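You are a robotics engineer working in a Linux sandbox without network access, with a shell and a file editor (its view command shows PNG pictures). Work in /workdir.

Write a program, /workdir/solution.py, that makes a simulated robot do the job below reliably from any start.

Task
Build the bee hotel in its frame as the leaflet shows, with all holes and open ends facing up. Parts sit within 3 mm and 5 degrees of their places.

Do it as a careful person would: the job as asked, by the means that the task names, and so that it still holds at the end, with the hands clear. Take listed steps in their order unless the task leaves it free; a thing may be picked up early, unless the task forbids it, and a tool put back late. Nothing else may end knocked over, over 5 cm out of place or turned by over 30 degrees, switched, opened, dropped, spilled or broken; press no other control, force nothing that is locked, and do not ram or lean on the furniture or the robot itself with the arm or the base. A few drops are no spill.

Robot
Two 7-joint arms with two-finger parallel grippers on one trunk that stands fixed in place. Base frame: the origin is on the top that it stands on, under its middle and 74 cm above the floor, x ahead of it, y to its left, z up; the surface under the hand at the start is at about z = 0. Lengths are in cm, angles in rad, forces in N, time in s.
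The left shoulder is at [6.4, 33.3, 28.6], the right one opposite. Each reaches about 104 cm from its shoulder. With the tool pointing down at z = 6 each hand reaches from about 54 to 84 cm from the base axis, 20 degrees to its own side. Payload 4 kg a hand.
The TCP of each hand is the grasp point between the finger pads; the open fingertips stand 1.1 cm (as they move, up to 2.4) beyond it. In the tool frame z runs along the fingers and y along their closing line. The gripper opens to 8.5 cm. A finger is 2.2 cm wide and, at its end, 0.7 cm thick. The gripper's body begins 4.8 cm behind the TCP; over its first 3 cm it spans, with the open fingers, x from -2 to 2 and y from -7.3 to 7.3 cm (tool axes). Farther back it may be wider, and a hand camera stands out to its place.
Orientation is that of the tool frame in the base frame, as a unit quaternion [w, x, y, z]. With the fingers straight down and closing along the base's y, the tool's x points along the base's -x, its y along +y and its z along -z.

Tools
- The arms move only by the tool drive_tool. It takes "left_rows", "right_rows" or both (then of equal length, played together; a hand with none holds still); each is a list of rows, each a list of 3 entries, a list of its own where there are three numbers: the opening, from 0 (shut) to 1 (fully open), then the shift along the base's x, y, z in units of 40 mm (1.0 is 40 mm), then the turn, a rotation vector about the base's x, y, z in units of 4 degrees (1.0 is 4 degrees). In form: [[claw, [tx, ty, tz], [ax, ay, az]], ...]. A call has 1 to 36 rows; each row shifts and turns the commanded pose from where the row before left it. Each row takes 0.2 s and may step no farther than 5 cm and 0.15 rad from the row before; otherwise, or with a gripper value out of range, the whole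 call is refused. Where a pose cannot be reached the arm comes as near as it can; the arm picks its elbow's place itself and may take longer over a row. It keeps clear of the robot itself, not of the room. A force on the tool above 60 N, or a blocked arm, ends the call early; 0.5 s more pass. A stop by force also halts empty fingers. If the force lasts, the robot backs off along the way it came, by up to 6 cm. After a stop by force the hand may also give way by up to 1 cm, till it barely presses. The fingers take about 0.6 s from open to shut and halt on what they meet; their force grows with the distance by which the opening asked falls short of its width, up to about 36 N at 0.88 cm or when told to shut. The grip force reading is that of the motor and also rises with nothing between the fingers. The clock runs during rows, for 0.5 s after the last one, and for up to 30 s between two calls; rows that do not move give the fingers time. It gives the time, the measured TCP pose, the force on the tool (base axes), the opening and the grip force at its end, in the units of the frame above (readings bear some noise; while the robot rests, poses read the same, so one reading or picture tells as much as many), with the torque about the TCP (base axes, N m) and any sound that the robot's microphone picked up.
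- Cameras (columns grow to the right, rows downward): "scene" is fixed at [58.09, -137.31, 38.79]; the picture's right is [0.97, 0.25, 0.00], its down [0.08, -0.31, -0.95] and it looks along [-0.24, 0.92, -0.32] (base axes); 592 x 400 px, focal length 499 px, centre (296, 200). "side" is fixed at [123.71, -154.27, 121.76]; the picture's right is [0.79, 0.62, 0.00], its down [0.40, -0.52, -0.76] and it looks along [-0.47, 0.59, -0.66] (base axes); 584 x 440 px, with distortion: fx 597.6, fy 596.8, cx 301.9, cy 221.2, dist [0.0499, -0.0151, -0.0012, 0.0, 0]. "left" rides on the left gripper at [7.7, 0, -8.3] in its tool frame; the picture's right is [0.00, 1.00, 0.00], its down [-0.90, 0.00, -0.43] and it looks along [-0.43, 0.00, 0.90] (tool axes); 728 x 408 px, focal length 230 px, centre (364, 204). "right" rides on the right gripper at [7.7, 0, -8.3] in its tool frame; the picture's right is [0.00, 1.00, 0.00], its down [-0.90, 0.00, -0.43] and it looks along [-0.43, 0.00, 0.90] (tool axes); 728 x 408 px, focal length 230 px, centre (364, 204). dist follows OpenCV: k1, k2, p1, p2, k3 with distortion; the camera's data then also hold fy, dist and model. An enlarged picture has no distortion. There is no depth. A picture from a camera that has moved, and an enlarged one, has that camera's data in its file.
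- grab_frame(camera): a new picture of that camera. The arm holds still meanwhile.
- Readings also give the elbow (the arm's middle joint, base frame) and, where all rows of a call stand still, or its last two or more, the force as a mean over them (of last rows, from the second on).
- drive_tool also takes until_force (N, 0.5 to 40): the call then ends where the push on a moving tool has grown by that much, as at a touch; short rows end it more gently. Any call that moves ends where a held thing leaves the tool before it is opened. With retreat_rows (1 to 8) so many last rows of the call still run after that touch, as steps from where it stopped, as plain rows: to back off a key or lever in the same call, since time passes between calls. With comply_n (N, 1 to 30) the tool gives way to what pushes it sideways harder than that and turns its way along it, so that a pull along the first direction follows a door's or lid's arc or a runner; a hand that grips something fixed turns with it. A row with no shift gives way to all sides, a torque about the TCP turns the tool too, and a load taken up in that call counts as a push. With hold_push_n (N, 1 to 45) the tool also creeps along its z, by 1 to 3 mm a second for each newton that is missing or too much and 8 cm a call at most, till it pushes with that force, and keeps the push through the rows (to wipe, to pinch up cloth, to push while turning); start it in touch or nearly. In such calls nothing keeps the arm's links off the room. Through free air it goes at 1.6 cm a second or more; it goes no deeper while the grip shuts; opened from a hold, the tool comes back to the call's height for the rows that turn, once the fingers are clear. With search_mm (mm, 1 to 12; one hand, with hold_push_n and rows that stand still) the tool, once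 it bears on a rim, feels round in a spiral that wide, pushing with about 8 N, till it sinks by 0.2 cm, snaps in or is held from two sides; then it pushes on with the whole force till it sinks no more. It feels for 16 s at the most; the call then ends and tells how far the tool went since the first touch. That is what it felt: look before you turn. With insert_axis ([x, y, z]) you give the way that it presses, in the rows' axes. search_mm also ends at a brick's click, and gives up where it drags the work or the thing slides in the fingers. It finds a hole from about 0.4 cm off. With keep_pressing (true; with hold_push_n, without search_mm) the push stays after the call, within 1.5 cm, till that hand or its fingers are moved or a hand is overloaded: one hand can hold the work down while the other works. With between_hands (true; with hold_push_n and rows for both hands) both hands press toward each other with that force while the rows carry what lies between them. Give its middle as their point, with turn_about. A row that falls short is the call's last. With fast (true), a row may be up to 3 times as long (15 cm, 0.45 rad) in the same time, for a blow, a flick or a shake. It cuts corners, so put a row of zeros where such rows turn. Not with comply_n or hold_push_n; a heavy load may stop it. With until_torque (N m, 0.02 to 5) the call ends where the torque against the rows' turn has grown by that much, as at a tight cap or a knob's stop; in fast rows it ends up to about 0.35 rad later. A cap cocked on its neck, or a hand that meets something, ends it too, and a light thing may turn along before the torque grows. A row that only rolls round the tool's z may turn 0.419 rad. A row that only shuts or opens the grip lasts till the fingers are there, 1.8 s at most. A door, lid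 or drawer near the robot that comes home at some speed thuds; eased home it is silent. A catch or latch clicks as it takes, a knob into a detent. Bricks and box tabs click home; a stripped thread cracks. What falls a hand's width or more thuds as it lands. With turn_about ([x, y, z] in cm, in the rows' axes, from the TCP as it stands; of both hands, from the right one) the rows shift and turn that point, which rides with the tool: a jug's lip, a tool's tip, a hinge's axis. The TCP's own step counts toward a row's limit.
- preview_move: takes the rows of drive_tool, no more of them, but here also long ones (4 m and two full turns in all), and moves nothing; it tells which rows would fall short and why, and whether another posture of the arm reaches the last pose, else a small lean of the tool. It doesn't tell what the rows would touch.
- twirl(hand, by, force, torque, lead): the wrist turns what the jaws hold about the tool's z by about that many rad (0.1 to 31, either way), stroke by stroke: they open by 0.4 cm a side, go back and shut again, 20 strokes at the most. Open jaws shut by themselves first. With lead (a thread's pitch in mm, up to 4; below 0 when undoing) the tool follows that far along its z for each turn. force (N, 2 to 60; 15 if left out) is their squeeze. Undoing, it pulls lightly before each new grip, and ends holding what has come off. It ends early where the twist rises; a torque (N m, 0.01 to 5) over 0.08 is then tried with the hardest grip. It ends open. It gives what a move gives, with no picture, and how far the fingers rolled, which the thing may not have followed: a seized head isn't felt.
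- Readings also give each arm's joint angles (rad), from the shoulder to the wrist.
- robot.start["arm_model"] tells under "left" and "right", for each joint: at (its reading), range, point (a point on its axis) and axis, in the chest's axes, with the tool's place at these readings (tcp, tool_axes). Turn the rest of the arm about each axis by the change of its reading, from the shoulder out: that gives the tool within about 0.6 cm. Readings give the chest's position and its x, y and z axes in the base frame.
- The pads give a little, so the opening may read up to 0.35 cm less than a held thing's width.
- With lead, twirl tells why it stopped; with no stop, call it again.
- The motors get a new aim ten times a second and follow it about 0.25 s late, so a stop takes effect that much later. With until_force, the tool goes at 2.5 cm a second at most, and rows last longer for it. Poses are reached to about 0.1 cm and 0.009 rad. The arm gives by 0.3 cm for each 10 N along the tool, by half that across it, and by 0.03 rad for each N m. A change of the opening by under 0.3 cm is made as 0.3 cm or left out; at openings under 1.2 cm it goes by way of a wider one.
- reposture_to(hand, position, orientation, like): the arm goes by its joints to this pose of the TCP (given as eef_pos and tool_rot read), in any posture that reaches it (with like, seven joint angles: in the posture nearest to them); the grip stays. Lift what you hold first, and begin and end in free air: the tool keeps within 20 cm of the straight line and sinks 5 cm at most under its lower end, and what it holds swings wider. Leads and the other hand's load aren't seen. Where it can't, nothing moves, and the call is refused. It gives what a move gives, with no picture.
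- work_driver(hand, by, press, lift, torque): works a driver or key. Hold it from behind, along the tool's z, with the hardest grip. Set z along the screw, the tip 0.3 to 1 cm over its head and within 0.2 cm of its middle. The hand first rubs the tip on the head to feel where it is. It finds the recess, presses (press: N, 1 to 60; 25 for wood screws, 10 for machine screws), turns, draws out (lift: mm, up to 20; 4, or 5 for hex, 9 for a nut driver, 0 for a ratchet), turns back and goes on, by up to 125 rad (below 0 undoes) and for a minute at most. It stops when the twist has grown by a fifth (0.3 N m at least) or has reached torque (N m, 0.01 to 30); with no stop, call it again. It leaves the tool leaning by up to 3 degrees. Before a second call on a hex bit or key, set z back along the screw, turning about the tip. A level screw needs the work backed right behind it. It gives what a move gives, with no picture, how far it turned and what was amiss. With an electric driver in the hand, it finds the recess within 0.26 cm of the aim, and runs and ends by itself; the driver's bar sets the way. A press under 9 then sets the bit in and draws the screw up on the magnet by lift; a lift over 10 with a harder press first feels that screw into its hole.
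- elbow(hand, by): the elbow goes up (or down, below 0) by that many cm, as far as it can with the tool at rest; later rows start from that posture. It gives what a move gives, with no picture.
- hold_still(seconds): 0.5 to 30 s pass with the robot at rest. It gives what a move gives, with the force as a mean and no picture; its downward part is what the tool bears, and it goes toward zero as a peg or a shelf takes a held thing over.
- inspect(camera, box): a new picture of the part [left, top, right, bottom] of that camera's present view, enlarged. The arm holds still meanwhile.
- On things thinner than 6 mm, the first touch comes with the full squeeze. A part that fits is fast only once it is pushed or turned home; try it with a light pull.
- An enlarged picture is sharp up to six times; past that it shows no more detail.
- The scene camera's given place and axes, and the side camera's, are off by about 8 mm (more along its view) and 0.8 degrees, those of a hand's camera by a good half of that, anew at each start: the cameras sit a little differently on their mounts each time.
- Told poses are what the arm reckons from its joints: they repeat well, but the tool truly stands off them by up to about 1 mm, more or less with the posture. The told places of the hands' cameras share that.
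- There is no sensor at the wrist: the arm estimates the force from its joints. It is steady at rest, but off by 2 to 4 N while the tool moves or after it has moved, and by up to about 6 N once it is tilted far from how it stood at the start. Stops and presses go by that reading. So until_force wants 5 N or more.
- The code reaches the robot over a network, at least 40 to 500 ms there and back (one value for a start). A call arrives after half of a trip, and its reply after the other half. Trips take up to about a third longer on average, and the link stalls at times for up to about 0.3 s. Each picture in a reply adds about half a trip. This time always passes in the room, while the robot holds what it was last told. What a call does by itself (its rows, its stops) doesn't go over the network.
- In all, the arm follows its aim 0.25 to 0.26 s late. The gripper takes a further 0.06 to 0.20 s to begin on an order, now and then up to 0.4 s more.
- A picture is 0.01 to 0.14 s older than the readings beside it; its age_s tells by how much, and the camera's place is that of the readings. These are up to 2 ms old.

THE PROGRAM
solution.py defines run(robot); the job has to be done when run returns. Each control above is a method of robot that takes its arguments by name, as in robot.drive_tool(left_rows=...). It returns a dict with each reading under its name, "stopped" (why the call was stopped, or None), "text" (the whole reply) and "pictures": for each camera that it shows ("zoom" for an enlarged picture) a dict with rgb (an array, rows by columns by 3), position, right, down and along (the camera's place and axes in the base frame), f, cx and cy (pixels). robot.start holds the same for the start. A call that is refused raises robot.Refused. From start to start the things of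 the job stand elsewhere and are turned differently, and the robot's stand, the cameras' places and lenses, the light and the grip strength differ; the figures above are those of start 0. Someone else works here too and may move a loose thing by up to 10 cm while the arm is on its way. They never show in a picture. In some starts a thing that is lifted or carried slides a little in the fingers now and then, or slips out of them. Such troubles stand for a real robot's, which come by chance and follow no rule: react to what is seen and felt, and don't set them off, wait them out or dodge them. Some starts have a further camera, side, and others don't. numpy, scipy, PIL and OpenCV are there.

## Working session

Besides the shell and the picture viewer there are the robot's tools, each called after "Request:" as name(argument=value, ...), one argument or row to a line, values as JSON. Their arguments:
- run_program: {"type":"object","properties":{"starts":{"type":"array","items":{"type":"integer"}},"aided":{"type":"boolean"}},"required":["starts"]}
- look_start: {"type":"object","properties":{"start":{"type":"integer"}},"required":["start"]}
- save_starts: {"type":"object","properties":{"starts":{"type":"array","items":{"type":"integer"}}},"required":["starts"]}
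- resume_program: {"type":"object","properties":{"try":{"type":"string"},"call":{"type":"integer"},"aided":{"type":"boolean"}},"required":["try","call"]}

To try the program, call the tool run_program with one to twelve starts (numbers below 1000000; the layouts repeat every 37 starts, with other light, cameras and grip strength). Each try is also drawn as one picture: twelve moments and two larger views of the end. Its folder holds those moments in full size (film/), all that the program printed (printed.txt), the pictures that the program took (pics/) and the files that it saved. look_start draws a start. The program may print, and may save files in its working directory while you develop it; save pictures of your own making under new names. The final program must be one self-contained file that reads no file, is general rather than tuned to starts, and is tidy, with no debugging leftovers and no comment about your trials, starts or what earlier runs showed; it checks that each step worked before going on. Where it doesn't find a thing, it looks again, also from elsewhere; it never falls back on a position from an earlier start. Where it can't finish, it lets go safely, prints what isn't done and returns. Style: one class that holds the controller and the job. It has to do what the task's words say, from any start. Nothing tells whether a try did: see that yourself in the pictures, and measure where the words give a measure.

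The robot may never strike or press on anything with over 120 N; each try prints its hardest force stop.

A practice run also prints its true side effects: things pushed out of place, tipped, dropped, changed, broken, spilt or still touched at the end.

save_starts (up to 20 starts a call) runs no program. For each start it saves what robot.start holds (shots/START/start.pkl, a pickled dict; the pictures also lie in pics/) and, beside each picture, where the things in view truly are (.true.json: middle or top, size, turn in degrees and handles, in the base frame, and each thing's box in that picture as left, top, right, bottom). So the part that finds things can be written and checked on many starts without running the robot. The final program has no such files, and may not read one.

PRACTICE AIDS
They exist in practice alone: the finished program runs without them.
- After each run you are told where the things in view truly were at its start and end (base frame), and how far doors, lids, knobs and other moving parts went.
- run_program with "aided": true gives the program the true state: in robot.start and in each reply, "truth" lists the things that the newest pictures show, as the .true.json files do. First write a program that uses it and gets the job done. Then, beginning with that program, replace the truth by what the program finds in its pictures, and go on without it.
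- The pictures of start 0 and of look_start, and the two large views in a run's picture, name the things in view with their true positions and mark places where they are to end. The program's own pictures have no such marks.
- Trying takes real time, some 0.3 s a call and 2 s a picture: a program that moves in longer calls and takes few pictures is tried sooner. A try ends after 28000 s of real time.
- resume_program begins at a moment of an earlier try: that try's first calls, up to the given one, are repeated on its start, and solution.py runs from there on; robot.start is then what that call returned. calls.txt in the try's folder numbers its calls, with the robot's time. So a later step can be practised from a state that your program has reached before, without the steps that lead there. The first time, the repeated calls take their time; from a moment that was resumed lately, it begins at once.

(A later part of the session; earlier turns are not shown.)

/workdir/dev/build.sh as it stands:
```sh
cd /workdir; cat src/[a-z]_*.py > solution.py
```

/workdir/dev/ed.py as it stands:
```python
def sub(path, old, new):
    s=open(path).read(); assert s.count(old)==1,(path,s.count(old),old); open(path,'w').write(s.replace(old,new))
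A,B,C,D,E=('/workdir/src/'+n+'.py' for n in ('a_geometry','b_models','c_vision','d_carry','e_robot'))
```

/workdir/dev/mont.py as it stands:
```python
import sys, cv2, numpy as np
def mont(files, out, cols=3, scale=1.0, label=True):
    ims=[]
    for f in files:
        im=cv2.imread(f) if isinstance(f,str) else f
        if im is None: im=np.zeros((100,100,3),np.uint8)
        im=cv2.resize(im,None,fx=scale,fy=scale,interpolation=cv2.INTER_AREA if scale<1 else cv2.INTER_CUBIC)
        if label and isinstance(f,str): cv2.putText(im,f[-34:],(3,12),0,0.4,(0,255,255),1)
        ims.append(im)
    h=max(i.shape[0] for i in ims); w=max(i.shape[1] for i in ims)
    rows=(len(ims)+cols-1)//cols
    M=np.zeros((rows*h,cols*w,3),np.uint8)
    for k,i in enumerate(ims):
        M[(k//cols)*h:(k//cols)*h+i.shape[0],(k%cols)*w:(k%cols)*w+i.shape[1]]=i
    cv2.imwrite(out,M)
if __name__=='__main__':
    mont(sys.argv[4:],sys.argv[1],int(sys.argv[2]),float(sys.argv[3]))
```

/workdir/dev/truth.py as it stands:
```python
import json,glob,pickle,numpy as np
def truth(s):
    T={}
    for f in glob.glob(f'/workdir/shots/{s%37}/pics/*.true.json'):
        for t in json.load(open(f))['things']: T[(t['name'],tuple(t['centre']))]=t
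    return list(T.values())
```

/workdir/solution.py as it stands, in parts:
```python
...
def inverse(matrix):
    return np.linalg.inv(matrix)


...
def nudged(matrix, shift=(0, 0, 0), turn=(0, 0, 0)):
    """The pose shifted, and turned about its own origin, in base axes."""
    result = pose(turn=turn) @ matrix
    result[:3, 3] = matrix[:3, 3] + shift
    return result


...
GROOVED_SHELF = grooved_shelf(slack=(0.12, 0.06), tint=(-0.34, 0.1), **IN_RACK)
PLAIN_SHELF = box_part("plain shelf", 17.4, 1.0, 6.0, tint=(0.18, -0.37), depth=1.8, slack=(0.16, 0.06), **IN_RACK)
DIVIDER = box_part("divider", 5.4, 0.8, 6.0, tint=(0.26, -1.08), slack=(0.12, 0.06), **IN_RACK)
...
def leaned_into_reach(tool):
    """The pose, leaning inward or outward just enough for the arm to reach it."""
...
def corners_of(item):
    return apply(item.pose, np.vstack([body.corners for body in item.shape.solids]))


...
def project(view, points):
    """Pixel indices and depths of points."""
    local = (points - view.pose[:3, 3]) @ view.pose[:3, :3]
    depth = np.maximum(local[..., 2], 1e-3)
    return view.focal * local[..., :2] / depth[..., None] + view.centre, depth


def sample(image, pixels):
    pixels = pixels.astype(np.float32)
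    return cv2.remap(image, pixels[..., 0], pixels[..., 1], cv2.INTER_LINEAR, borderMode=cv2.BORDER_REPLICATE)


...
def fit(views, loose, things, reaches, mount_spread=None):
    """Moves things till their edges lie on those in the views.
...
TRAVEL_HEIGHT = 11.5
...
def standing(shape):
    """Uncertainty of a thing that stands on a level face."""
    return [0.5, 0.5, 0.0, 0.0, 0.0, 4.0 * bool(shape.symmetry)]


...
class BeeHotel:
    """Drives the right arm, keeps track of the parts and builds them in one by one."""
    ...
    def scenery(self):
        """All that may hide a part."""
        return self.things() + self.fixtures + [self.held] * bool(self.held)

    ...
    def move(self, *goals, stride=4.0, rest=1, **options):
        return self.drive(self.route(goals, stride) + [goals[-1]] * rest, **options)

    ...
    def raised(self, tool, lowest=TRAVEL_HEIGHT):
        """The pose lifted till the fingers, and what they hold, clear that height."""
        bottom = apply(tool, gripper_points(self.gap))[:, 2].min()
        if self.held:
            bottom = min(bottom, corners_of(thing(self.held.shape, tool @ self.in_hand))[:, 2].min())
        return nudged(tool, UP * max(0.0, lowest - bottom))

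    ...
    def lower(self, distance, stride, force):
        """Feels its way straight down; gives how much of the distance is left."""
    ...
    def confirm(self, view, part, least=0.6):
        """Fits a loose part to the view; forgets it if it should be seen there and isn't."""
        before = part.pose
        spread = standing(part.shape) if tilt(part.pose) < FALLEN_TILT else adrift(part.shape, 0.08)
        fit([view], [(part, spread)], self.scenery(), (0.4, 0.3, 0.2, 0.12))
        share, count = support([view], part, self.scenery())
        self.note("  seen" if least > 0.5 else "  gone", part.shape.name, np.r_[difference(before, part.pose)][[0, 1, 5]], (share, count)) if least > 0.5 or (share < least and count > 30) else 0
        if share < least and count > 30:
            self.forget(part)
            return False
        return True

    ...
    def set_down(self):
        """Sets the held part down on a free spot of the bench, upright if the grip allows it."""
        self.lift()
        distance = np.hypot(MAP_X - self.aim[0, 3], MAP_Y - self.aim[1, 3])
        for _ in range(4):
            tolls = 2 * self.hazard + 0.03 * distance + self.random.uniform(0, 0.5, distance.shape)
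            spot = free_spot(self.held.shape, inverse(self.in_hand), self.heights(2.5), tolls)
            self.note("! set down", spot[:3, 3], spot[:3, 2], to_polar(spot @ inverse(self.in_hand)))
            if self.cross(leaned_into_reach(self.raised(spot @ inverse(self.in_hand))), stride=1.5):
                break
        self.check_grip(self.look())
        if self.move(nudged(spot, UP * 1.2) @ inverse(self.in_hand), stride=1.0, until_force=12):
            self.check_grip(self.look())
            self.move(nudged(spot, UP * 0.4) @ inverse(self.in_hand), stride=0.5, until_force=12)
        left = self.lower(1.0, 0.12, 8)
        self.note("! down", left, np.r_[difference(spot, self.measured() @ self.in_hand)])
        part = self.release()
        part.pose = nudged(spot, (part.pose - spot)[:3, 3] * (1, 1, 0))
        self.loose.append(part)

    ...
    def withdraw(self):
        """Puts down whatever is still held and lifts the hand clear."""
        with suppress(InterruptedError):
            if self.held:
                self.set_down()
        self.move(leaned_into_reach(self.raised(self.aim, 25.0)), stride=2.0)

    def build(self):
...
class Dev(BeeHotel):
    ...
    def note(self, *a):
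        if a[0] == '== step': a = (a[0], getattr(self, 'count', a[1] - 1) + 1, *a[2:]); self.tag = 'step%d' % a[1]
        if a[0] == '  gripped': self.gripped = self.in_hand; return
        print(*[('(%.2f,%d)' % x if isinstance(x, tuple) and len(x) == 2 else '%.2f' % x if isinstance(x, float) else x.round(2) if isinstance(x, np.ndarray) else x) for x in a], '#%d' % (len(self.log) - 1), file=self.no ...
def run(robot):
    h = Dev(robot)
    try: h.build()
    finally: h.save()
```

```bash
cd /workdir/dev; python - <<'E'
from ed import *
sub(B,'tint=(0.18, -0.37), depth=1.8,','tint=(0.18, -0.37), depth=2.2,')
E
sh build.sh; cat drop.py >> ../solution.py; echo "DROPS = {0:1,1:1,2:1,3:1}; KEEP = (0,1,17,18)" >> ../solution.py; df -h /workdir | tail -1; ls ../runs | tail -3
```

```text
/dev/vda        252G  5.6G   76G   7% /
030_start118
030_start119
030_start93
```

Request:
run_program(
  starts=[148,151,154,157],
  aided=true,
)

```text
start 148: the program ran to its end; ended at 323 s after 174 calls; force stops 0; side effects: none; picture: runs/031_start148/film.png
truly, at the start (base frame, cm): grooved shelf board middle [41.5, -79.0, 3.6], turned 90.0 degrees; plain shelf board middle [36.5, -79.0, 3.6], turned 90.0 degrees; divider board middle [46.5, -83.7, 3.6], turned 90.0 degrees; drilled block middle [17.6, -18.2, 3.7], turned 24.0 degrees; roof board middle [31.5, -79.0, 5.0], turned 90.0 degrees; divider board middle [46.5, -74.3, 3.6], turned 90.0 degrees; drilled block middle [18.5, -42.2, 3.7], turned -82.0 degrees; roof board middle [26.5, -79.0, 5.0], turned 90.0 degrees; lacewing block middle [49.0, -19.5, 3.7], turned -154.0 degrees; cane plate middle [55.7, -80.1, 1.7], turned 87.0 degrees; thick bamboo cane middle [42.2, -29.8, 4.5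], turned -79.0 degrees; thin bamboo cane middle [29.0, -29.5, 4.5], turned 90.0 degrees; thin bamboo cane middle [35.0, -23.7, 4.5], turned 90.0 degrees; thick bamboo cane middle [24.3, -19.0, 4.5], turned -38.0 degrees; thick bamboo cane middle [58.9, -10.7, 4.5], turned 53.0 degrees; thin bamboo cane middle [29.0, -17.9, 4.5], turned 90.0 degrees
truly, at the end (base frame, cm): grooved shelf board middle [46.3, -48.8, 4.2], turned 90.0 degrees; plain shelf board middle [37.1, -70.3, 2.7], turned 92.0 degrees; divider board middle [46.5, -83.7, 3.6], turned 90.0 degrees; drilled block middle [17.6, -18.2, 3.7], turned 24.0 degrees; roof board middle [32.8, -55.4, 5.6], turned 125.0 degrees; divider board middle [46.5, -74.3, 3.6], turned 90.0 degrees; drilled block middle [18.5, -42.2, 3.7], turned -82.0 degrees; roof board middle [32.9, -42.5, 5.6], turned -125.0 degrees; lacewing block middle [49.0, -19.5, 3.7], turned -154.0 degrees; cane plate middle [55.7, -80.1, 1.7], turned 87.0 degrees; thick bamboo cane middle [42.2, -29.8, 4.5], turned -79.0 degrees; thin bamboo cane middle [29.0, -29.5, 4.5], turned 90.0 degrees; thin bamboo cane middle [35.0, -23.7, 4.5], turned 90.0 degrees; thick bamboo cane middle [24.3, -19.0, 4.5], turned -38.0 degrees; thick bamboo cane middle [58.9, -10.7, 4.5], turned 53.0 degrees; thin bamboo cane middle [29.0, -17.9, 4.5], turned 90.0 degrees
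the grooved shelf slipped out of the fingers; looking for it
the plain shelf slipped out of the fingers; looking for it
skip 1 the plain shelf can't be gripped as it lies
The bee hotel is built.

start 151: the program ran to its end; ended at 550 s after 286 calls; force stops 0; side effects: none; picture: runs/031_start151/film.png
truly, at the start (base frame, cm): grooved shelf board middle [41.5, -79.0, 3.6], turned 90.0 degrees; plain shelf board middle [36.5, -79.0, 3.6], turned 90.0 degrees; divider board middle [46.5, -83.7, 3.6], turned 90.0 degrees; drilled block middle [15.4, -36.4, 3.7], turned -127.0 degrees; roof board middle [31.5, -79.0, 5.0], turned 90.0 degrees; divider board middle [46.5, -74.3, 3.6], turned 90.0 degrees; drilled block middle [23.1, -16.5, 3.7], turned 95.0 degrees; roof board middle [26.5, -79.0, 5.0], turned 90.0 degrees; lacewing block middle [44.1, -0.9, 3.7], turned 153.0 degrees; cane plate middle [55.7, -84.7, 1.7], turned -97.0 degrees; thick bamboo cane middle [20.1, -59.3, 4.5], turned -57.0 degrees; thin bamboo cane middle [29.0, -29.5, 4.5], turned 90.0 degrees; thin bamboo cane middle [35.0, -23.7, 4.5], turned 90.0 degrees; thick bamboo cane middle [42.4, -19.1, 4.5], turned 113.0 degrees; thick bamboo cane middle [48.9, -31.2, 4.5], turned 149.0 degrees; thin bamboo cane middle [29.0, -17.9, 4.5], turned 90.0 degrees
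truly, at the end (base frame, cm): grooved shelf board middle [46.4, -49.0, 4.2], turned 90.0 degrees; plain shelf board middle [37.8, -48.8, 4.2], turned -90.0 degrees; divider board middle [46.5, -83.7, 3.6], turned 90.0 degrees; drilled block middle [15.4, -36.4, 3.7], turned -127.0 degrees; roof board middle [33.0, -55.2, 5.6], turned 125.0 degrees; divider board middle [46.5, -74.3, 3.6], turned 90.0 degrees; drilled block middle [23.1, -16.5, 3.7], turned 95.0 degrees; roof board middle [33.0, -42.4, 5.6], turned -125.0 degrees; lacewing block middle [44.1, -0.9, 3.7], turned 153.0 degrees; cane plate middle [55.7, -84.7, 1.7], turned -97.0 degrees; thick bamboo cane middle [20.1, -59.3, 4.5], turned -57.0 degrees; thin bamboo cane middle [29.0, -29.5, 4.5], turned 90.0 degrees; thin bamboo cane middle [35.0, -23.7, 4.5], turned 90.0 degrees; thick bamboo cane middle [42.4, -19.1, 4.5], turned 113.0 degrees; thick bamboo cane middle [48.9, -31.2, 4.5], turned 149.0 degrees; thin bamboo cane middle [29.0, -17.9, 4.5], turned 90.0 degrees
the roof board slipped out of the fingers; looking for it
The bee hotel is built.

start 154: the program ran to its end; ended at 375 s after 173 calls; force stops 0; side effects: none; picture: runs/031_start154/film.png
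truly, at the start (base frame, cm): grooved shelf board middle [36.5, -84.0, 3.6], turned 90.0 degrees; plain shelf board middle [31.5, -84.0, 3.6], turned 90.0 degrees; divider board middle [41.5, -88.7, 3.6], turned 90.0 degrees; drilled block middle [17.6, -33.2, 3.7], turned 79.0 degrees; roof board middle [26.5, -84.0, 5.0], turned 90.0 degrees; divider board middle [41.5, -79.3, 3.6], turned 90.0 degrees; drilled block middle [34.6, -6.6, 3.7], turned -67.0 degrees; roof board middle [21.5, -84.0, 5.0], turned 90.0 degrees; lacewing block middle [11.7, -21.1, 3.7], turned -120.0 degrees; cane plate middle [51.5, -77.6, 1.7], turned 99.0 degrees; thick bamboo cane middle [15.4, -42.4, 4.5], turned -160.0 degrees; thin bamboo cane middle [24.0, -34.5, 4.5], turned 90.0 degrees; thin bamboo cane middle [30.0, -28.7, 4.5], turned 90.0 degrees; thick bamboo cane middle [34.0, -33.9, 4.5], turned -135.0 degrees; thick bamboo cane middle [40.0, -25.8, 4.5], turned -64.0 degrees; thin bamboo cane middle [24.0, -22.9, 4.5], turned 90.0 degrees
truly, at the end (base frame, cm): grooved shelf board middle [43.3, -57.1, 5.3], turned 91.0 degrees; plain shelf board middle [32.8, -54.1, 4.2], turned -90.0 degrees; divider board middle [41.5, -88.7, 3.6], turned 90.0 degrees; drilled block middle [17.6, -33.2, 3.7], turned 79.0 degrees; roof board middle [28.0, -60.5, 5.6], turned 125.0 degrees; divider board middle [41.5, -79.3, 3.6], turned 90.0 degrees; drilled block middle [34.6, -6.6, 3.7], turned -67.0 degrees; roof board middle [16.2, -49.7, 1.3], turned 143.0 degrees; lacewing block middle [11.7, -21.1, 3.7], turned -120.0 degrees; cane plate middle [51.5, -77.6, 1.7], turned 99.0 degrees; thick bamboo cane middle [14.4, -41.0, 4.5], turned -174.0 degrees; thin bamboo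 cane middle [24.0, -34.5, 4.5], turned 90.0 degrees; thin bamboo cane middle [30.0, -28.7, 4.5], turned 90.0 degrees; thick bamboo cane middle [34.0, -33.9, 4.5], turned -135.0 degrees; thick bamboo cane middle [40.0, -25.8, 4.5], turned -64.0 degrees; thin bamboo cane middle [24.0, -22.9, 4.5], turned 90.0 degrees
the grooved shelf slipped out of the fingers; looking for it
skip 0 the grooved shelf can't be gripped as it lies
the plain shelf slipped out of the fingers; looking for it
the roof board slipped out of the fingers; looking for it
skip 3 the roof board can't be gripped as it lies
The bee hotel is built.

start 157: the program ran to its end; ended at 467 s after 226 calls; force stops 0; side effects: none; picture: runs/031_start157/film.png
truly, at the start (base frame, cm): grooved shelf board middle [31.5, -79.0, 3.6], turned 90.0 degrees; plain shelf board middle [26.5, -79.0, 3.6], turned 90.0 degrees; divider board middle [36.5, -83.7, 3.6], turned 90.0 degrees; drilled block middle [42.4, -13.7, 3.7], turned 28.0 degrees; roof board middle [21.5, -79.0, 5.0], turned 90.0 degrees; divider board middle [36.5, -74.3, 3.6], turned 90.0 degrees; drilled block middle [47.9, -38.2, 3.7], turned 115.0 degrees; roof board middle [16.5, -79.0, 5.0], turned 90.0 degrees; lacewing block middle [35.4, -30.5, 3.7], turned 0.0 degrees; cane plate middle [45.6, -82.5, 1.7], turned 80.0 degrees; thick bamboo cane middle [13.6, -26.5, 4.5], turned -70.0 degrees; thin bamboo cane middle [19.0, -29.5, 4.5], turned 90.0 degrees; thin bamboo cane middle [25.0, -23.7, 4.5], turned 90.0 degrees; thick bamboo cane middle [30.8, -20.1, 4.5], turned -66.0 degrees; thick bamboo cane middle [34.7, -4.8, 4.5], turned 13.0 degrees; thin bamboo cane middle [19.0, -17.9, 4.5], turned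 90.0 degrees
truly, at the end (base frame, cm): grooved shelf board middle [36.3, -48.9, 4.2], turned 90.0 degrees; plain shelf board middle [27.7, -48.9, 4.2], turned 90.0 degrees; divider board middle [36.5, -83.7, 3.6], turned 90.0 degrees; drilled block middle [42.4, -13.7, 3.7], turned 28.0 degrees; roof board middle [20.5, -61.9, 0.5], turned 126.0 degrees; divider board middle [36.5, -74.3, 3.6], turned 90.0 degrees; drilled block middle [47.9, -38.2, 3.7], turned 115.0 degrees; roof board middle [22.9, -55.2, 5.6], turned 125.0 degrees; lacewing block middle [35.4, -30.5, 3.7], turned 0.0 degrees; cane plate middle [45.6, -82.5, 1.7], turned 80.0 degrees; thick bamboo cane middle [13.6, -26.5, 4.5], turned -70.0 degrees; thin bamboo cane middle [19.0, -29.5, 4.5], turned 90.0 degrees; thin bamboo cane middle [25.0, -23.7, 4.5], turned 90.0 degrees; thick bamboo cane middle [30.8, -20.1, 4.5], turned -66.0 degrees; thick bamboo cane middle [34.7, -4.8, 4.5], turned 13.0 degrees; thin bamboo cane middle [19.0, -17.9, 4.5], turned 90.0 degrees
the roof board slipped out of the fingers; looking for it
skip 3 the roof board can't be gripped as it lies
The bee hotel is built.
```

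```bash
cd /workdir/dev; python rep.py 031 | grep -v "in hand" | cut -c1-130 | head -90; grep -h "locate" ../runs/031_start*/notes.txt | cut -c1-120 | head -30
```

```text
##### 148
0 ! FORCED DROP grooved shelf [ 41.53 -68.1 8.45] #14
0  lost in path of 2 foot [ 41.57 -68.11 8.43] #14
0 LOST OST [ 41.57 -68.01  13.89] #14
1 ! FORCED DROP plain shelf [ 36.52 -67.05 8.45] #31
1  lost in path of 2 foot [ 36.49 -67.1 8.43] #31
1 LOST OST [ 36.48 -66.95  14.63] #31
1 FAILED RuntimeError("the plain shelf can't be gripped as it lies") #35
2 ! FORCED DROP roof board [ 31.54 -68.03 1.9 ] #37
3 ! FORCED DROP roof board [ 27. -57. 2.4] #50
##### 151
0 ! FORCED DROP grooved shelf [ 41.52 -76.1 1.9 ] #14
1 ! FORCED DROP plain shelf [ 36.5 -58.14 8.45] #33
1  seated 0.81 [-0. -0.06 1.08 -0.49 -0.08 0.31] #59
1 ! no room #61
1 ! set down [ 49. -65. 0.] [0. 0. 1.] [ 59.46 -32.57 5.58 32.57 0.18 -1.13] #63
1 ! down 0.59 [-0. 0.01 -0.02 0.36 0.14 -0.13] #67
2 ! FORCED DROP roof board [ 31.54 -65.09 4.05] #84
2  lost in path of 2 foot [ 31.48 -65.05 4. ] #84
2 LOST OST [ 31.47 -65.05  12.24] #84
3 ! FORCED DROP roof board [ 26.52 -64.99 1.9 ] #103
##### 154
0 ! FORCED DROP grooved shelf [ 41. -56. 8.45] #14
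0  lost in path of 2 foot [ 40.96 -55.96 8.44] #14
0 LOST OST [ 40.97 -55.95  13.86] #14
0 FAILED RuntimeError("the grooved shelf can't be gripped as it lies") #18
1 ! FORCED DROP plain shelf [ 33. -55. 8.4] #20
1  lost in path of 2 foot [ 32.98 -55.02 8.41] #20
1 LOST OST [ 32.96 -55.28  14.68] #20
1 ! rescue plain shelf 1.42 [ 32.82 -56.74 4.7 ] [ 34.91 -39.84 10.94 309.83 -2.33 -2.16] #24
2 ! FORCED DROP roof board [ 26.57 -74.94 1.9 ] #37
2  entry 0.60 [-0.01 -0.04 -0.28 0.14 0.38 0.08] #47
3 ! FORCED DROP roof board [ 24. -49. 5.44] #58
3  lost in path of 2 foot [ 24.08 -49.11 7.75] #58
3 LOST OST [ 24.14 -49.09  16.  ] #58
3 ! unwind [-1.34 0.88 -1.49 1.54 0.87 1.52 0.7 ] #61
3 FAILED RuntimeError("the roof board can't be gripped as it lies") #62
##### 157
0 ! FORCED DROP grooved shelf [ 31.6 -69.04 2.45] #14
0  entry 0.80 [-0.04 -0.07 -0.1 -0.23 -0.03 -0.21] #22
1 ! FORCED DROP plain shelf [ 28. -55. 8.41] #33
1 ! carry stopped stopped in row 9 (right hand): the force on the tool changed by as much as was asked; the commanded
1 ! carry stopped stopped in row 4 (right hand): the force on the tool changed by as much as was asked; the commanded
1 ! carry stopped stopped in row 3 (right hand): the force on the tool changed by as much as was asked; the commanded
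1 ! carry stopped stopped in row 6 (right hand): the force on the tool changed by as much as was asked; the commanded
2 ! FORCED DROP roof board [ 21.58 -63.03 5.41] #66
2  lost in path of 2 foot [ 21.53 -63.07 5.42] #66
2 LOST OST [ 21.54 -63.21  13.68] #66
2 ! hover stopped [ 0.27 2.35 -0.61] #76
2 ! hover stopped [ 0.31 2.4 -0.58] #78
2 ! hover stopped [ 0.3 2.37 -0.68] #80
2 ! hover stopped [ 0.23 2.46 -0.54] #82
2  gone roof board [-0.02 -0.06 0.18] (0.32,150) #89
3 FAILED RuntimeError("the roof board can't be gripped as it lies") #93
  locate grooved shelf [ 41.45 -70.98   3.68] [0. 0. 1.] 0.92 #18
  locate plain shelf [ 37.   -70.27   2.8 ] [-1.   -0.04  0.01] 0.95 #35
  locate roof board [ 31.43 -63.42   4.78] [-0.    0.05  1.  ] 0.84 #88
  locate grooved shelf [ 43.22 -57.12   5.36] [ 1.    0.01 -0.01] 0.84 #18
  locate plain shelf [ 32.81 -55.56   7.46] [-0.    0.39  0.92] 0.98 #24
  locate roof board [ 16.17 -49.73   1.34] [-0.6 -0.8  0. ] 0.90 #62
  locate roof board [ 21.6  -62.21   2.63] [0.71 0.5  0.5 ] 0.89 #70
  locate roof board [ 20.55 -61.94   0.56] [-0.81 -0.59  0.  ] 0.92 #93
```

```bash
cd /workdir/runs; for d in 02[4-9]_* 030_*; do if [ -f $d/notes.txt ] && ! grep -q FORCED $d/notes.txt; then echo "$d: $(grep -h -E 'slipped|Stopping|Not done|is built' $d/printed.txt | sed 's/slipped out of the fingers; looking for it//; s/The bee hotel is built./OK/' | cut -c1-70 | tr '\n' '|')"; fi; done | grep -v ": OK|$"; ls -d 02[4-9]_* 030_* | wc -l; for d in 02[4-9]_* 030_*; do grep -L FORCED $d/notes.txt; done | wc -l
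```

```text
024_start74: Not done: thin cane|
027_start86: the plain shelf |the drilled block |OK|
027_start88: Stopping: the thin cane could not be set in its place|Not done: thin cane, log, roof board, roof board|
027_start89: the lacewing block |Stopping: the lacewing block was not found|Not done: lacewing block, cane plate, thick cane, thick cane, thick ca|
027_start91: the lacewing block |OK|
028_start87: 
029_start92: the plain shelf |the drilled block |OK|
030_start113: the thin cane |OK|
030_start114: the plain shelf |OK|
46
39grep: 026_start9/notes.txt: No such file or directory
```

```bash
cd /workdir; ls shots | tr '\n' ' '; ls shots/1 shots/1/pics; ls pics | head; ls runs | head -20 | tr '\n' ' '; ls runs/030_start113 runs/030_start113/film
```

```text
0 1 10 11 12 13 14 15 16 17 18 19 2 3 4 5 6 7 8 9 shots/1:
pics
start.pkl

shots/1/pics:
000_left.json
000_left.png
000_left.true.json
000_right.json
000_right.png
000_right.true.json
000_scene.json
000_scene.png
000_scene.true.json
000_side.json
000_side.png
000_side.true.json
002_start1 003_start0 004_start0 005_start0 006_start0 007_start0 008_start0 009_start0 010_start0 011_start11 011_start14 011_start15 011_start16 011_start2 011_start3 011_start4 011_start7 012_start0 013_start0 014_start0 runs/030_start113:
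calls.txt
film
film.png
log.pkl
notes.txt
pics
printed.txt
solution.py
trace.pkl

runs/030_start113/film:
00_0s.png
01_37s.png
02_106s.png
03_154s.png
04_222s.png
05_322s.png
06_512s.png
07_710s.png
08_892s.png
09_1072s.png
10_1332s.png
11_1563s.png
```

View /workdir/runs/030_start113/film.png

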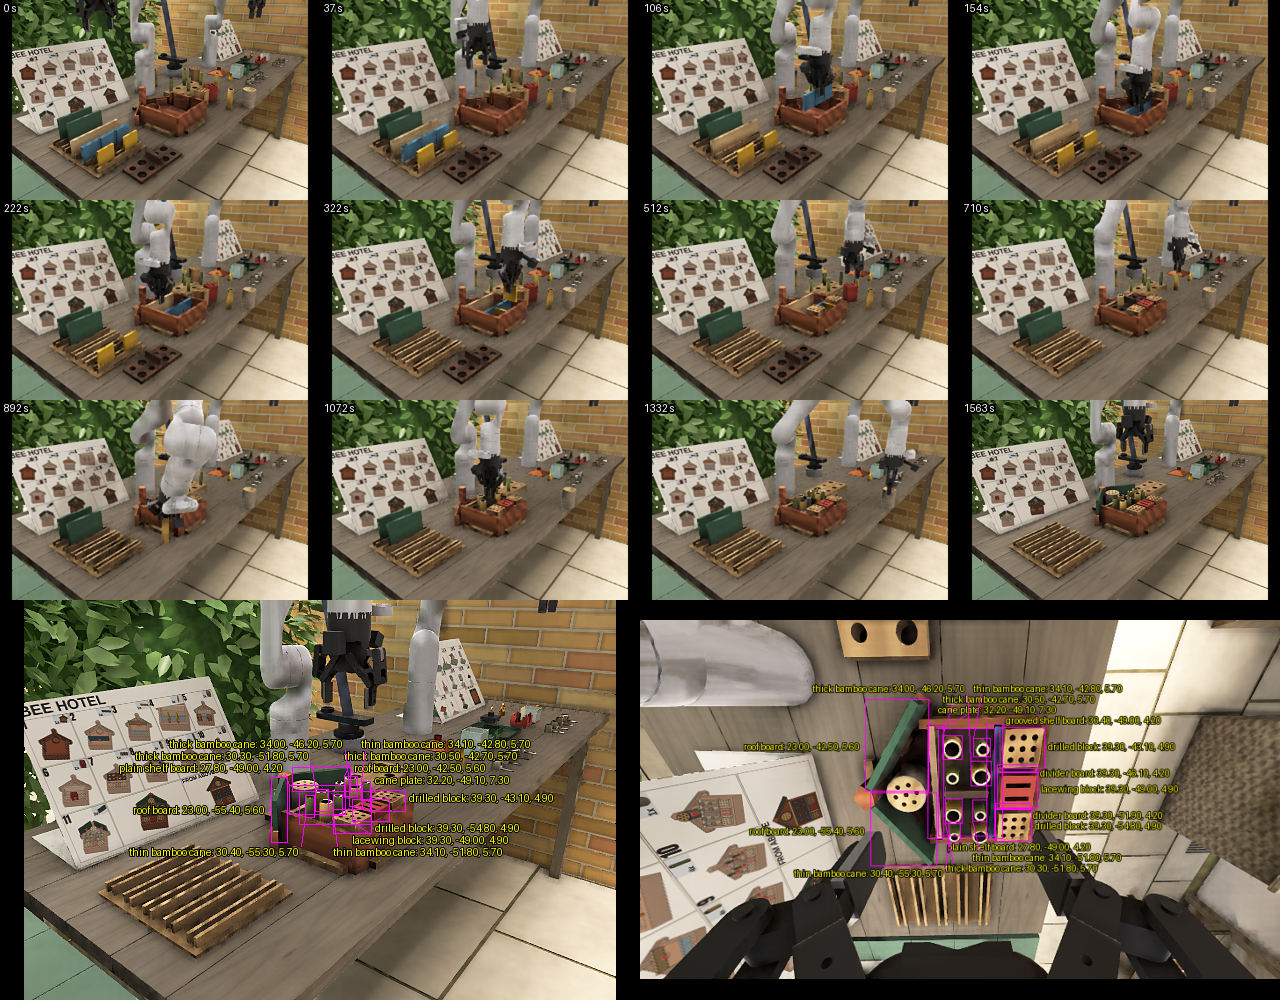

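```bash
cd /workdir/dev; cat off.py; python - <<'E'
import pickle,cv2,numpy as np
from off import *
import glob
print(glob.glob('../runs/030_start*/log.pkl'))
E
```

```text
import sys, glob, pickle, time, importlib, cv2, numpy as np
sys.path.insert(0,'/workdir'); sys.path.insert(0,'/workdir/dev')
from solution import *
import solution as S
from mont import mont
from truth import truth
np.set_printoptions(precision=3,suppress=True,linewidth=200)
SHAPES={s.name:s for s in vars(S).values() if isinstance(s,SimpleNamespace) and hasattr(s,'edges')}
def logs(run):
    d=glob.glob(f'/workdir/runs/{run}'+('' if '_' in run else '_*'))[0]
    return pickle.load(open(d+'/log.pkl','rb')), int(d.split('start')[1].split('_')[0])
def hotel(e):
    h=BeeHotel.__new__(BeeHotel); h.camera_in_tool=e['cit']; h.mounts={'right':e['mount'],'scene':e['mount']}; h.measured=lambda: e['tool']; h.note=lambda *a: None; h.steps=leaflet(); h.fixtures=[]; h.missed=[]; h.held=None; h.attempts=0; h.random=np.random.default_rng(0); h.gap=8.5; h.cast=e.get('cast',np.zeros(2)); h.reply={'right_finger_gap':e['gap']}
    h.frame=None if e['frame'] is None else thing(FRAME,e['frame'].copy())
    h.loose=[thing(SHAPES[n],p.copy()) for n,p in e['loose']]; h.built=[thing(SHAPES[n],p.copy()) for n,p in e['built']]
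    return h
def view(e,mount=None):
    h=hotel(e)
    if mount is not None: h.mounts['right']=mount
    rgb=cv2.imdecode(e['png'],1); v=h.view_of(dict(e['pic'],rgb=rgb),e.get('camera','right')); v.rgb=rgb; v.tag=e['tag']; return v
def draw(v,items,things=None,k=1.5,box=None):
    im=cv2.resize(v.rgb[:,:,::-1],None,fx=k,fy=k,interpolation=cv2.INTER_CUBIC)
    for it in items:
        p,t=visible_edges(v,it,things or items)
        if not len(p): continue
        _,miss,st=match_edges(v,p,t,0.15); u,d=project(v,p)
        for q,m,s,dd in zip(u,miss,st,d):
            good=s>6 and abs(m)<0.04+0.6*dd/v.focal
            cv2.circle(im,tuple(np.round(((q+0.5)*k-0.5)*8).astype(int)),7,(255,255,0) if good else (255,0,255),-1,cv2.LINE_AA,3)
    if box is not None: im=im[int(box[1]*k):int(box[3]*k),int(box[0]*k):int(box[2]*k)]
    cv2.putText(im,v.tag,(3,14),0,0.5,(0,255,255),1)
    return im
def short(T):
    return np.r_[T[:3,3],np.degrees(Rotation.from_matrix(T[:3,:3]).as_rotvec())]
def prep(run,idx):
    L,s=logs(run); h0=hotel([e for e in L if e['tag']=='step0'][0]); h0.map_bench()
    h=hotel(L[idx[-1]]); h.fixtures=h0.fixtures; h.hazard=h0.hazard
    return h,[view(L[i]) for i in idx]
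NAMES={'grooved shelf board':GROOVED_SHELF,'plain shelf board':PLAIN_SHELF,'divider board':DIVIDER,'drilled block':DRILLED_BLOCK,'roof board':ROOF,'lacewing block':LACEWING_BLOCK,'cane plate':CANE_PLATE,'thick bamboo cane':THICK_CANE,'thin bamboo cane':THIN_CANE}
def synthetic(s):
    h=hotel(dict(cit=np.eye(4),mount=np.eye(4),tool=np.eye(4),gap=8.5,frame=None,loose=[],built=[])); T=truth(s)
    for t in T:
        sh=NAMES.get(t['name'],LOG); h.loose.append(thing(sh,level(*t['centre'][:2],sh.seat,t['yaw']-90*(sh is CANE_PLATE))))
    g=T[0]['centre']; h.frame=thing(FRAME,level(g[0]+11.6,g[1]+30)); h.map_bench(); return h
['../runs/030_start113/log.pkl', '../runs/030_start116/log.pkl', '../runs/030_start111/log.pkl', '../runs/030_start114/log.pkl', '../runs/030_start112/log.pkl', '../runs/030_start119/log.pkl', '../runs/030_start117/log.pkl', '../runs/030_start93/log.pkl', '../runs/030_start118/log.pkl', '../runs/030_start115/log.pkl']
```

```bash
cd /workdir/dev; python - <<'E'
import cv2,numpy as np,glob
ims=[]
for s in (0,3,6,9,12,15,17,19):
    im=cv2.imread(f'../shots/{s}/pics/000_scene.png')
    ims.append(cv2.resize(im[130:330,20:260],None,fx=1.6,fy=1.6,interpolation=cv2.INTER_CUBIC))
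cv2.imwrite('m1.png',np.vstack([np.hstack(ims[:4]),np.hstack(ims[4:])]))
E
```

```text
(no output)
```

View /workdir/dev/m1.png

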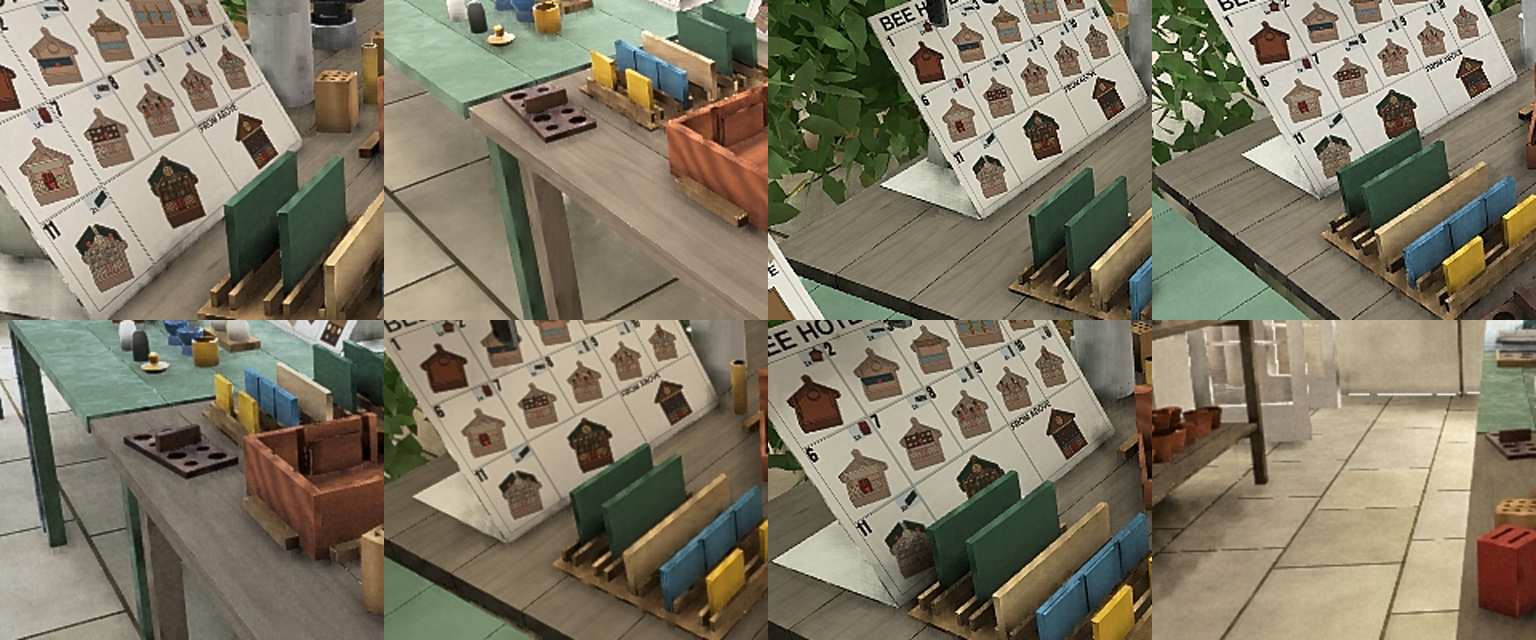

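```bash
cd /workdir/dev; cp -r ../src src_031; cat > final.sh <<'E'
cd /workdir; cat src/[a-e]_*.py | grep -v 'self\.note(' > solution.py
printf '\n\ndef run(robot):\n    BeeHotel(robot).build()\n' >> solution.py
E
sh final.sh; cd ..; python -m pyflakes solution.py 2>&1 | head; python -m pycodestyle --max-line-length=120 solution.py 2>&1 | head -3; awk 'length>120{print FILENAME": "FNR": "length": "$0}' solution.py; wc solution.py
python - <<'E'
import ast,re
src=open('/workdir/solution.py').read(); tree=ast.parse(src)
for f in ast.walk(tree):
    if isinstance(f,ast.FunctionDef):
        st={n.id for n in ast.walk(f) if isinstance(n,ast.Name) and isinstance(n.ctx,ast.Store)}|{a.arg for a in f.args.args}
        ld={n.id for n in ast.walk(f) if isinstance(n,ast.Name) and isinstance(n.ctx,ast.Load)}
        if st-ld-{'_','self'}: print('unused',f.name,st-ld-{'_'})
        if len(re.findall(r'\b'+f.name+r'\b',src))<2: print('never called',f.name)
for n in tree.body:
    if isinstance(n,ast.Assign):
        for t in ast.walk(n):
            if isinstance(t,ast.Name) and isinstance(t.ctx,ast.Store) and len(re.findall(r'\b'+t.id+r'\b',src))<2: print('unused const',t.id)
E
```

```text
python3.13: No module named pyflakes
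python3.13: No module named pycodestyle
solution.py: 765: 123:     """Zero well inside the area that the things span, which is surely on the bench; it grows toward its rim and beyond."""
solution.py: 912: 122:         layers = [(view, *(cv2.GaussianBlur(image, (0, 0), blur) for image in pair)) for view, pair in zip(views, images)]
solution.py: 934: 125:     """Near 1 where the views show a part's holes at its top or none at its foot, near -1 where it is the other way round."""
solution.py: 940: 126:             hole, body = (np.median(sample(view.image, project(view, spots)[0][None]).sum(axis=2)) for spots in (holes, core))
solution.py: 950: 123:     return 0.01 * np.sum(np.all(np.abs(pad[:, :2]) < half, axis=1) & (np.abs(2 * pad[:, 2] - shape.height) < shape.height))
solution.py: 1437: 121:         """Checks that the loose parts near the hand are still where they were; looks in the view for any that aren't."""
solution.py: 1586: 122:         """Tool poses that take the held part to above the goal, without short dips, in legs that end after each climb."""
solution.py: 1602: 124:         """Carries the held part to above the goal, slowly and low so that it can't fall far; tells whether it got there."""
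solution.py: 1624: 125:         self.move(leaned_into_reach(self.raised(self.aim, max(TRAVEL_HEIGHT, corners_of(part)[:, 2].max() + 1))), stride=1.0)
solution.py: 1689: 123:             if not self.move(nudged(now, gain * shift, gain * turn) @ inverse(now) @ self.aim, stride=1.0, until_force=20):
solution.py: 1697: 126:         """Brings the held part down, and in from the side if it must, to just above its place; tells whether it got there."""
solution.py: 1751: 123:         fit([view], [(seen, [0.2, 0.2, 0.1, 0.5, 0.5, bool(part.shape.symmetry)])], self.scenery(), (0.3, 0.2, 0.12, 0.08))
solution.py: 1794: 123:         fit(views, [(item, standing(item.shape)) for item in (self.frame, *self.built)], self.scenery(), (0.2, 0.12, 0.08))
 1820 11169 93512 solution.py
never called run
never called __init__
unused confirm {'before'}
unused set_down {'left'}
```

```bash
cd /workdir/dev; python - <<'E'
from ed import *
sub(D,'"""Zero well inside the area that the things span, which is surely on the bench; it grows toward its rim and beyond."""',
      '"""Zero well inside the area that the things span, which is surely on the bench; it grows toward the outside."""')
sub(D,'''        layers = [(view, *(cv2.GaussianBlur(image, (0, 0), blur) for image in pair)) for view, pair in zip(views, images)]
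''','''        layers = [(view, *(cv2.GaussianBlur(image, (0, 0), blur) for image in pair))
                  for view, pair in zip(views, images)]
''')
sub(D,'''"""Near 1 where the views show a part's holes at its top or none at its foot, near -1 where it is the other way round."""''',
      '''"""Near 1 where the views show a part's holes at its top or none at its foot, near -1 the other way round."""''')
sub(D,'''            hole, body = (np.median(sample(view.image, project(view, spots)[0][None]).sum(axis=2)) for spots in (holes, core))
''','''            hole, body = (np.median(sample(view.image, project(view, spots)[0][None]).sum(axis=2))
                          for spots in (holes, core))
''')
sub(D,'''    return 0.01 * np.sum(np.all(np.abs(pad[:, :2]) < half, axis=1) & (np.abs(2 * pad[:, 2] - shape.height) < shape.height))
''','''    on_part = np.all(np.abs(pad[:, :2]) < half, axis=1) & (pad[:, 2] > 0) & (pad[:, 2] < shape.height)
    return 0.01 * np.sum(on_part)
''')
sub(E,'''still where they were; looks in the view for any that aren't."""''','''still where they were; forgets any that aren't."""''')
sub(E,'''"""Tool poses that take the held part to above the goal, without short dips, in legs that end after each climb."""''',
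      '''"""Tool poses that take the held part to above the goal without short dips; a leg ends after each climb."""''')
sub(E,'''"""Carries the held part to above the goal, slowly and low so that it can't fall far; tells whether it got there."""''',
      '''"""Carries the held part to above the goal, low so that it can't fall far; tells whether it got there."""''')
sub(E,'''        self.move(leaned_into_reach(self.raised(self.aim, max(TRAVEL_HEIGHT, corners_of(part)[:, 2].max() + 1))), stride=1.0)
''','''        clear = max(TRAVEL_HEIGHT, corners_of(part)[:, 2].max() + 1)
        self.move(leaned_into_reach(self.raised(self.aim, clear)), stride=1.0)
''')
sub(E,'''            if not self.move(nudged(now, gain * shift, gain * turn) @ inverse(now) @ self.aim, stride=1.0, until_force=20):
''','''            correction = nudged(now, gain * shift, gain * turn) @ inverse(now)
            if not self.move(correction @ self.aim, stride=1.0, until_force=20):
''')
sub(E,'''"""Brings the held part down, and in from the side if it must, to just above its place; tells whether it got there."""''',
      '''"""Brings the held part to just above its place, from the side if it must; tells whether it got there."""''')
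sub(E,'''        fit([view], [(seen, [0.2, 0.2, 0.1, 0.5, 0.5, bool(part.shape.symmetry)])], self.scenery(), (0.3, 0.2, 0.12, 0.08))
''','''        spread = [0.2, 0.2, 0.1, 0.5, 0.5, 1.0 * bool(part.shape.symmetry)]
        fit([view], [(seen, spread)], self.scenery(), (0.3, 0.2, 0.12, 0.08))
''')
sub(E,'''        fit(views, [(item, standing(item.shape)) for item in (self.frame, *self.built)], self.scenery(), (0.2, 0.12, 0.08))
''','''        hotel = [(item, standing(item.shape)) for item in (self.frame, *self.built)]
        fit(views, hotel, self.scenery(), (0.2, 0.12, 0.08))
''')
sub(E,'''        before = part.pose
        spread = standing''','''        before = part.pose; 0 and self.note()
        spread = standing''')
sub(E,'''        left = self.lower(1.0, 0.12, 8)
        self.note("! down", left,''','''        self.lower(1.0, 0.12, 8)
        self.note("! down",''')
sub(E,'''        with suppress(InterruptedError):
            if self.held:''','''        with suppress(InterruptedError, self.robot.Refused):
            if self.held:''')
E
sh final.sh; cd ..; awk 'length>120' solution.py; grep -n "note\|print(" solution.py; python -c "import solution"; sh dev/build.sh
```

```text
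1789:                print(f"{loss}; looking for it")
1819:            print(f"Stopping: {trouble}")
1822:        print("Not done: " + ", ".join(step.shape.name for step in undone) if undone else "The bee hotel is built.")
```

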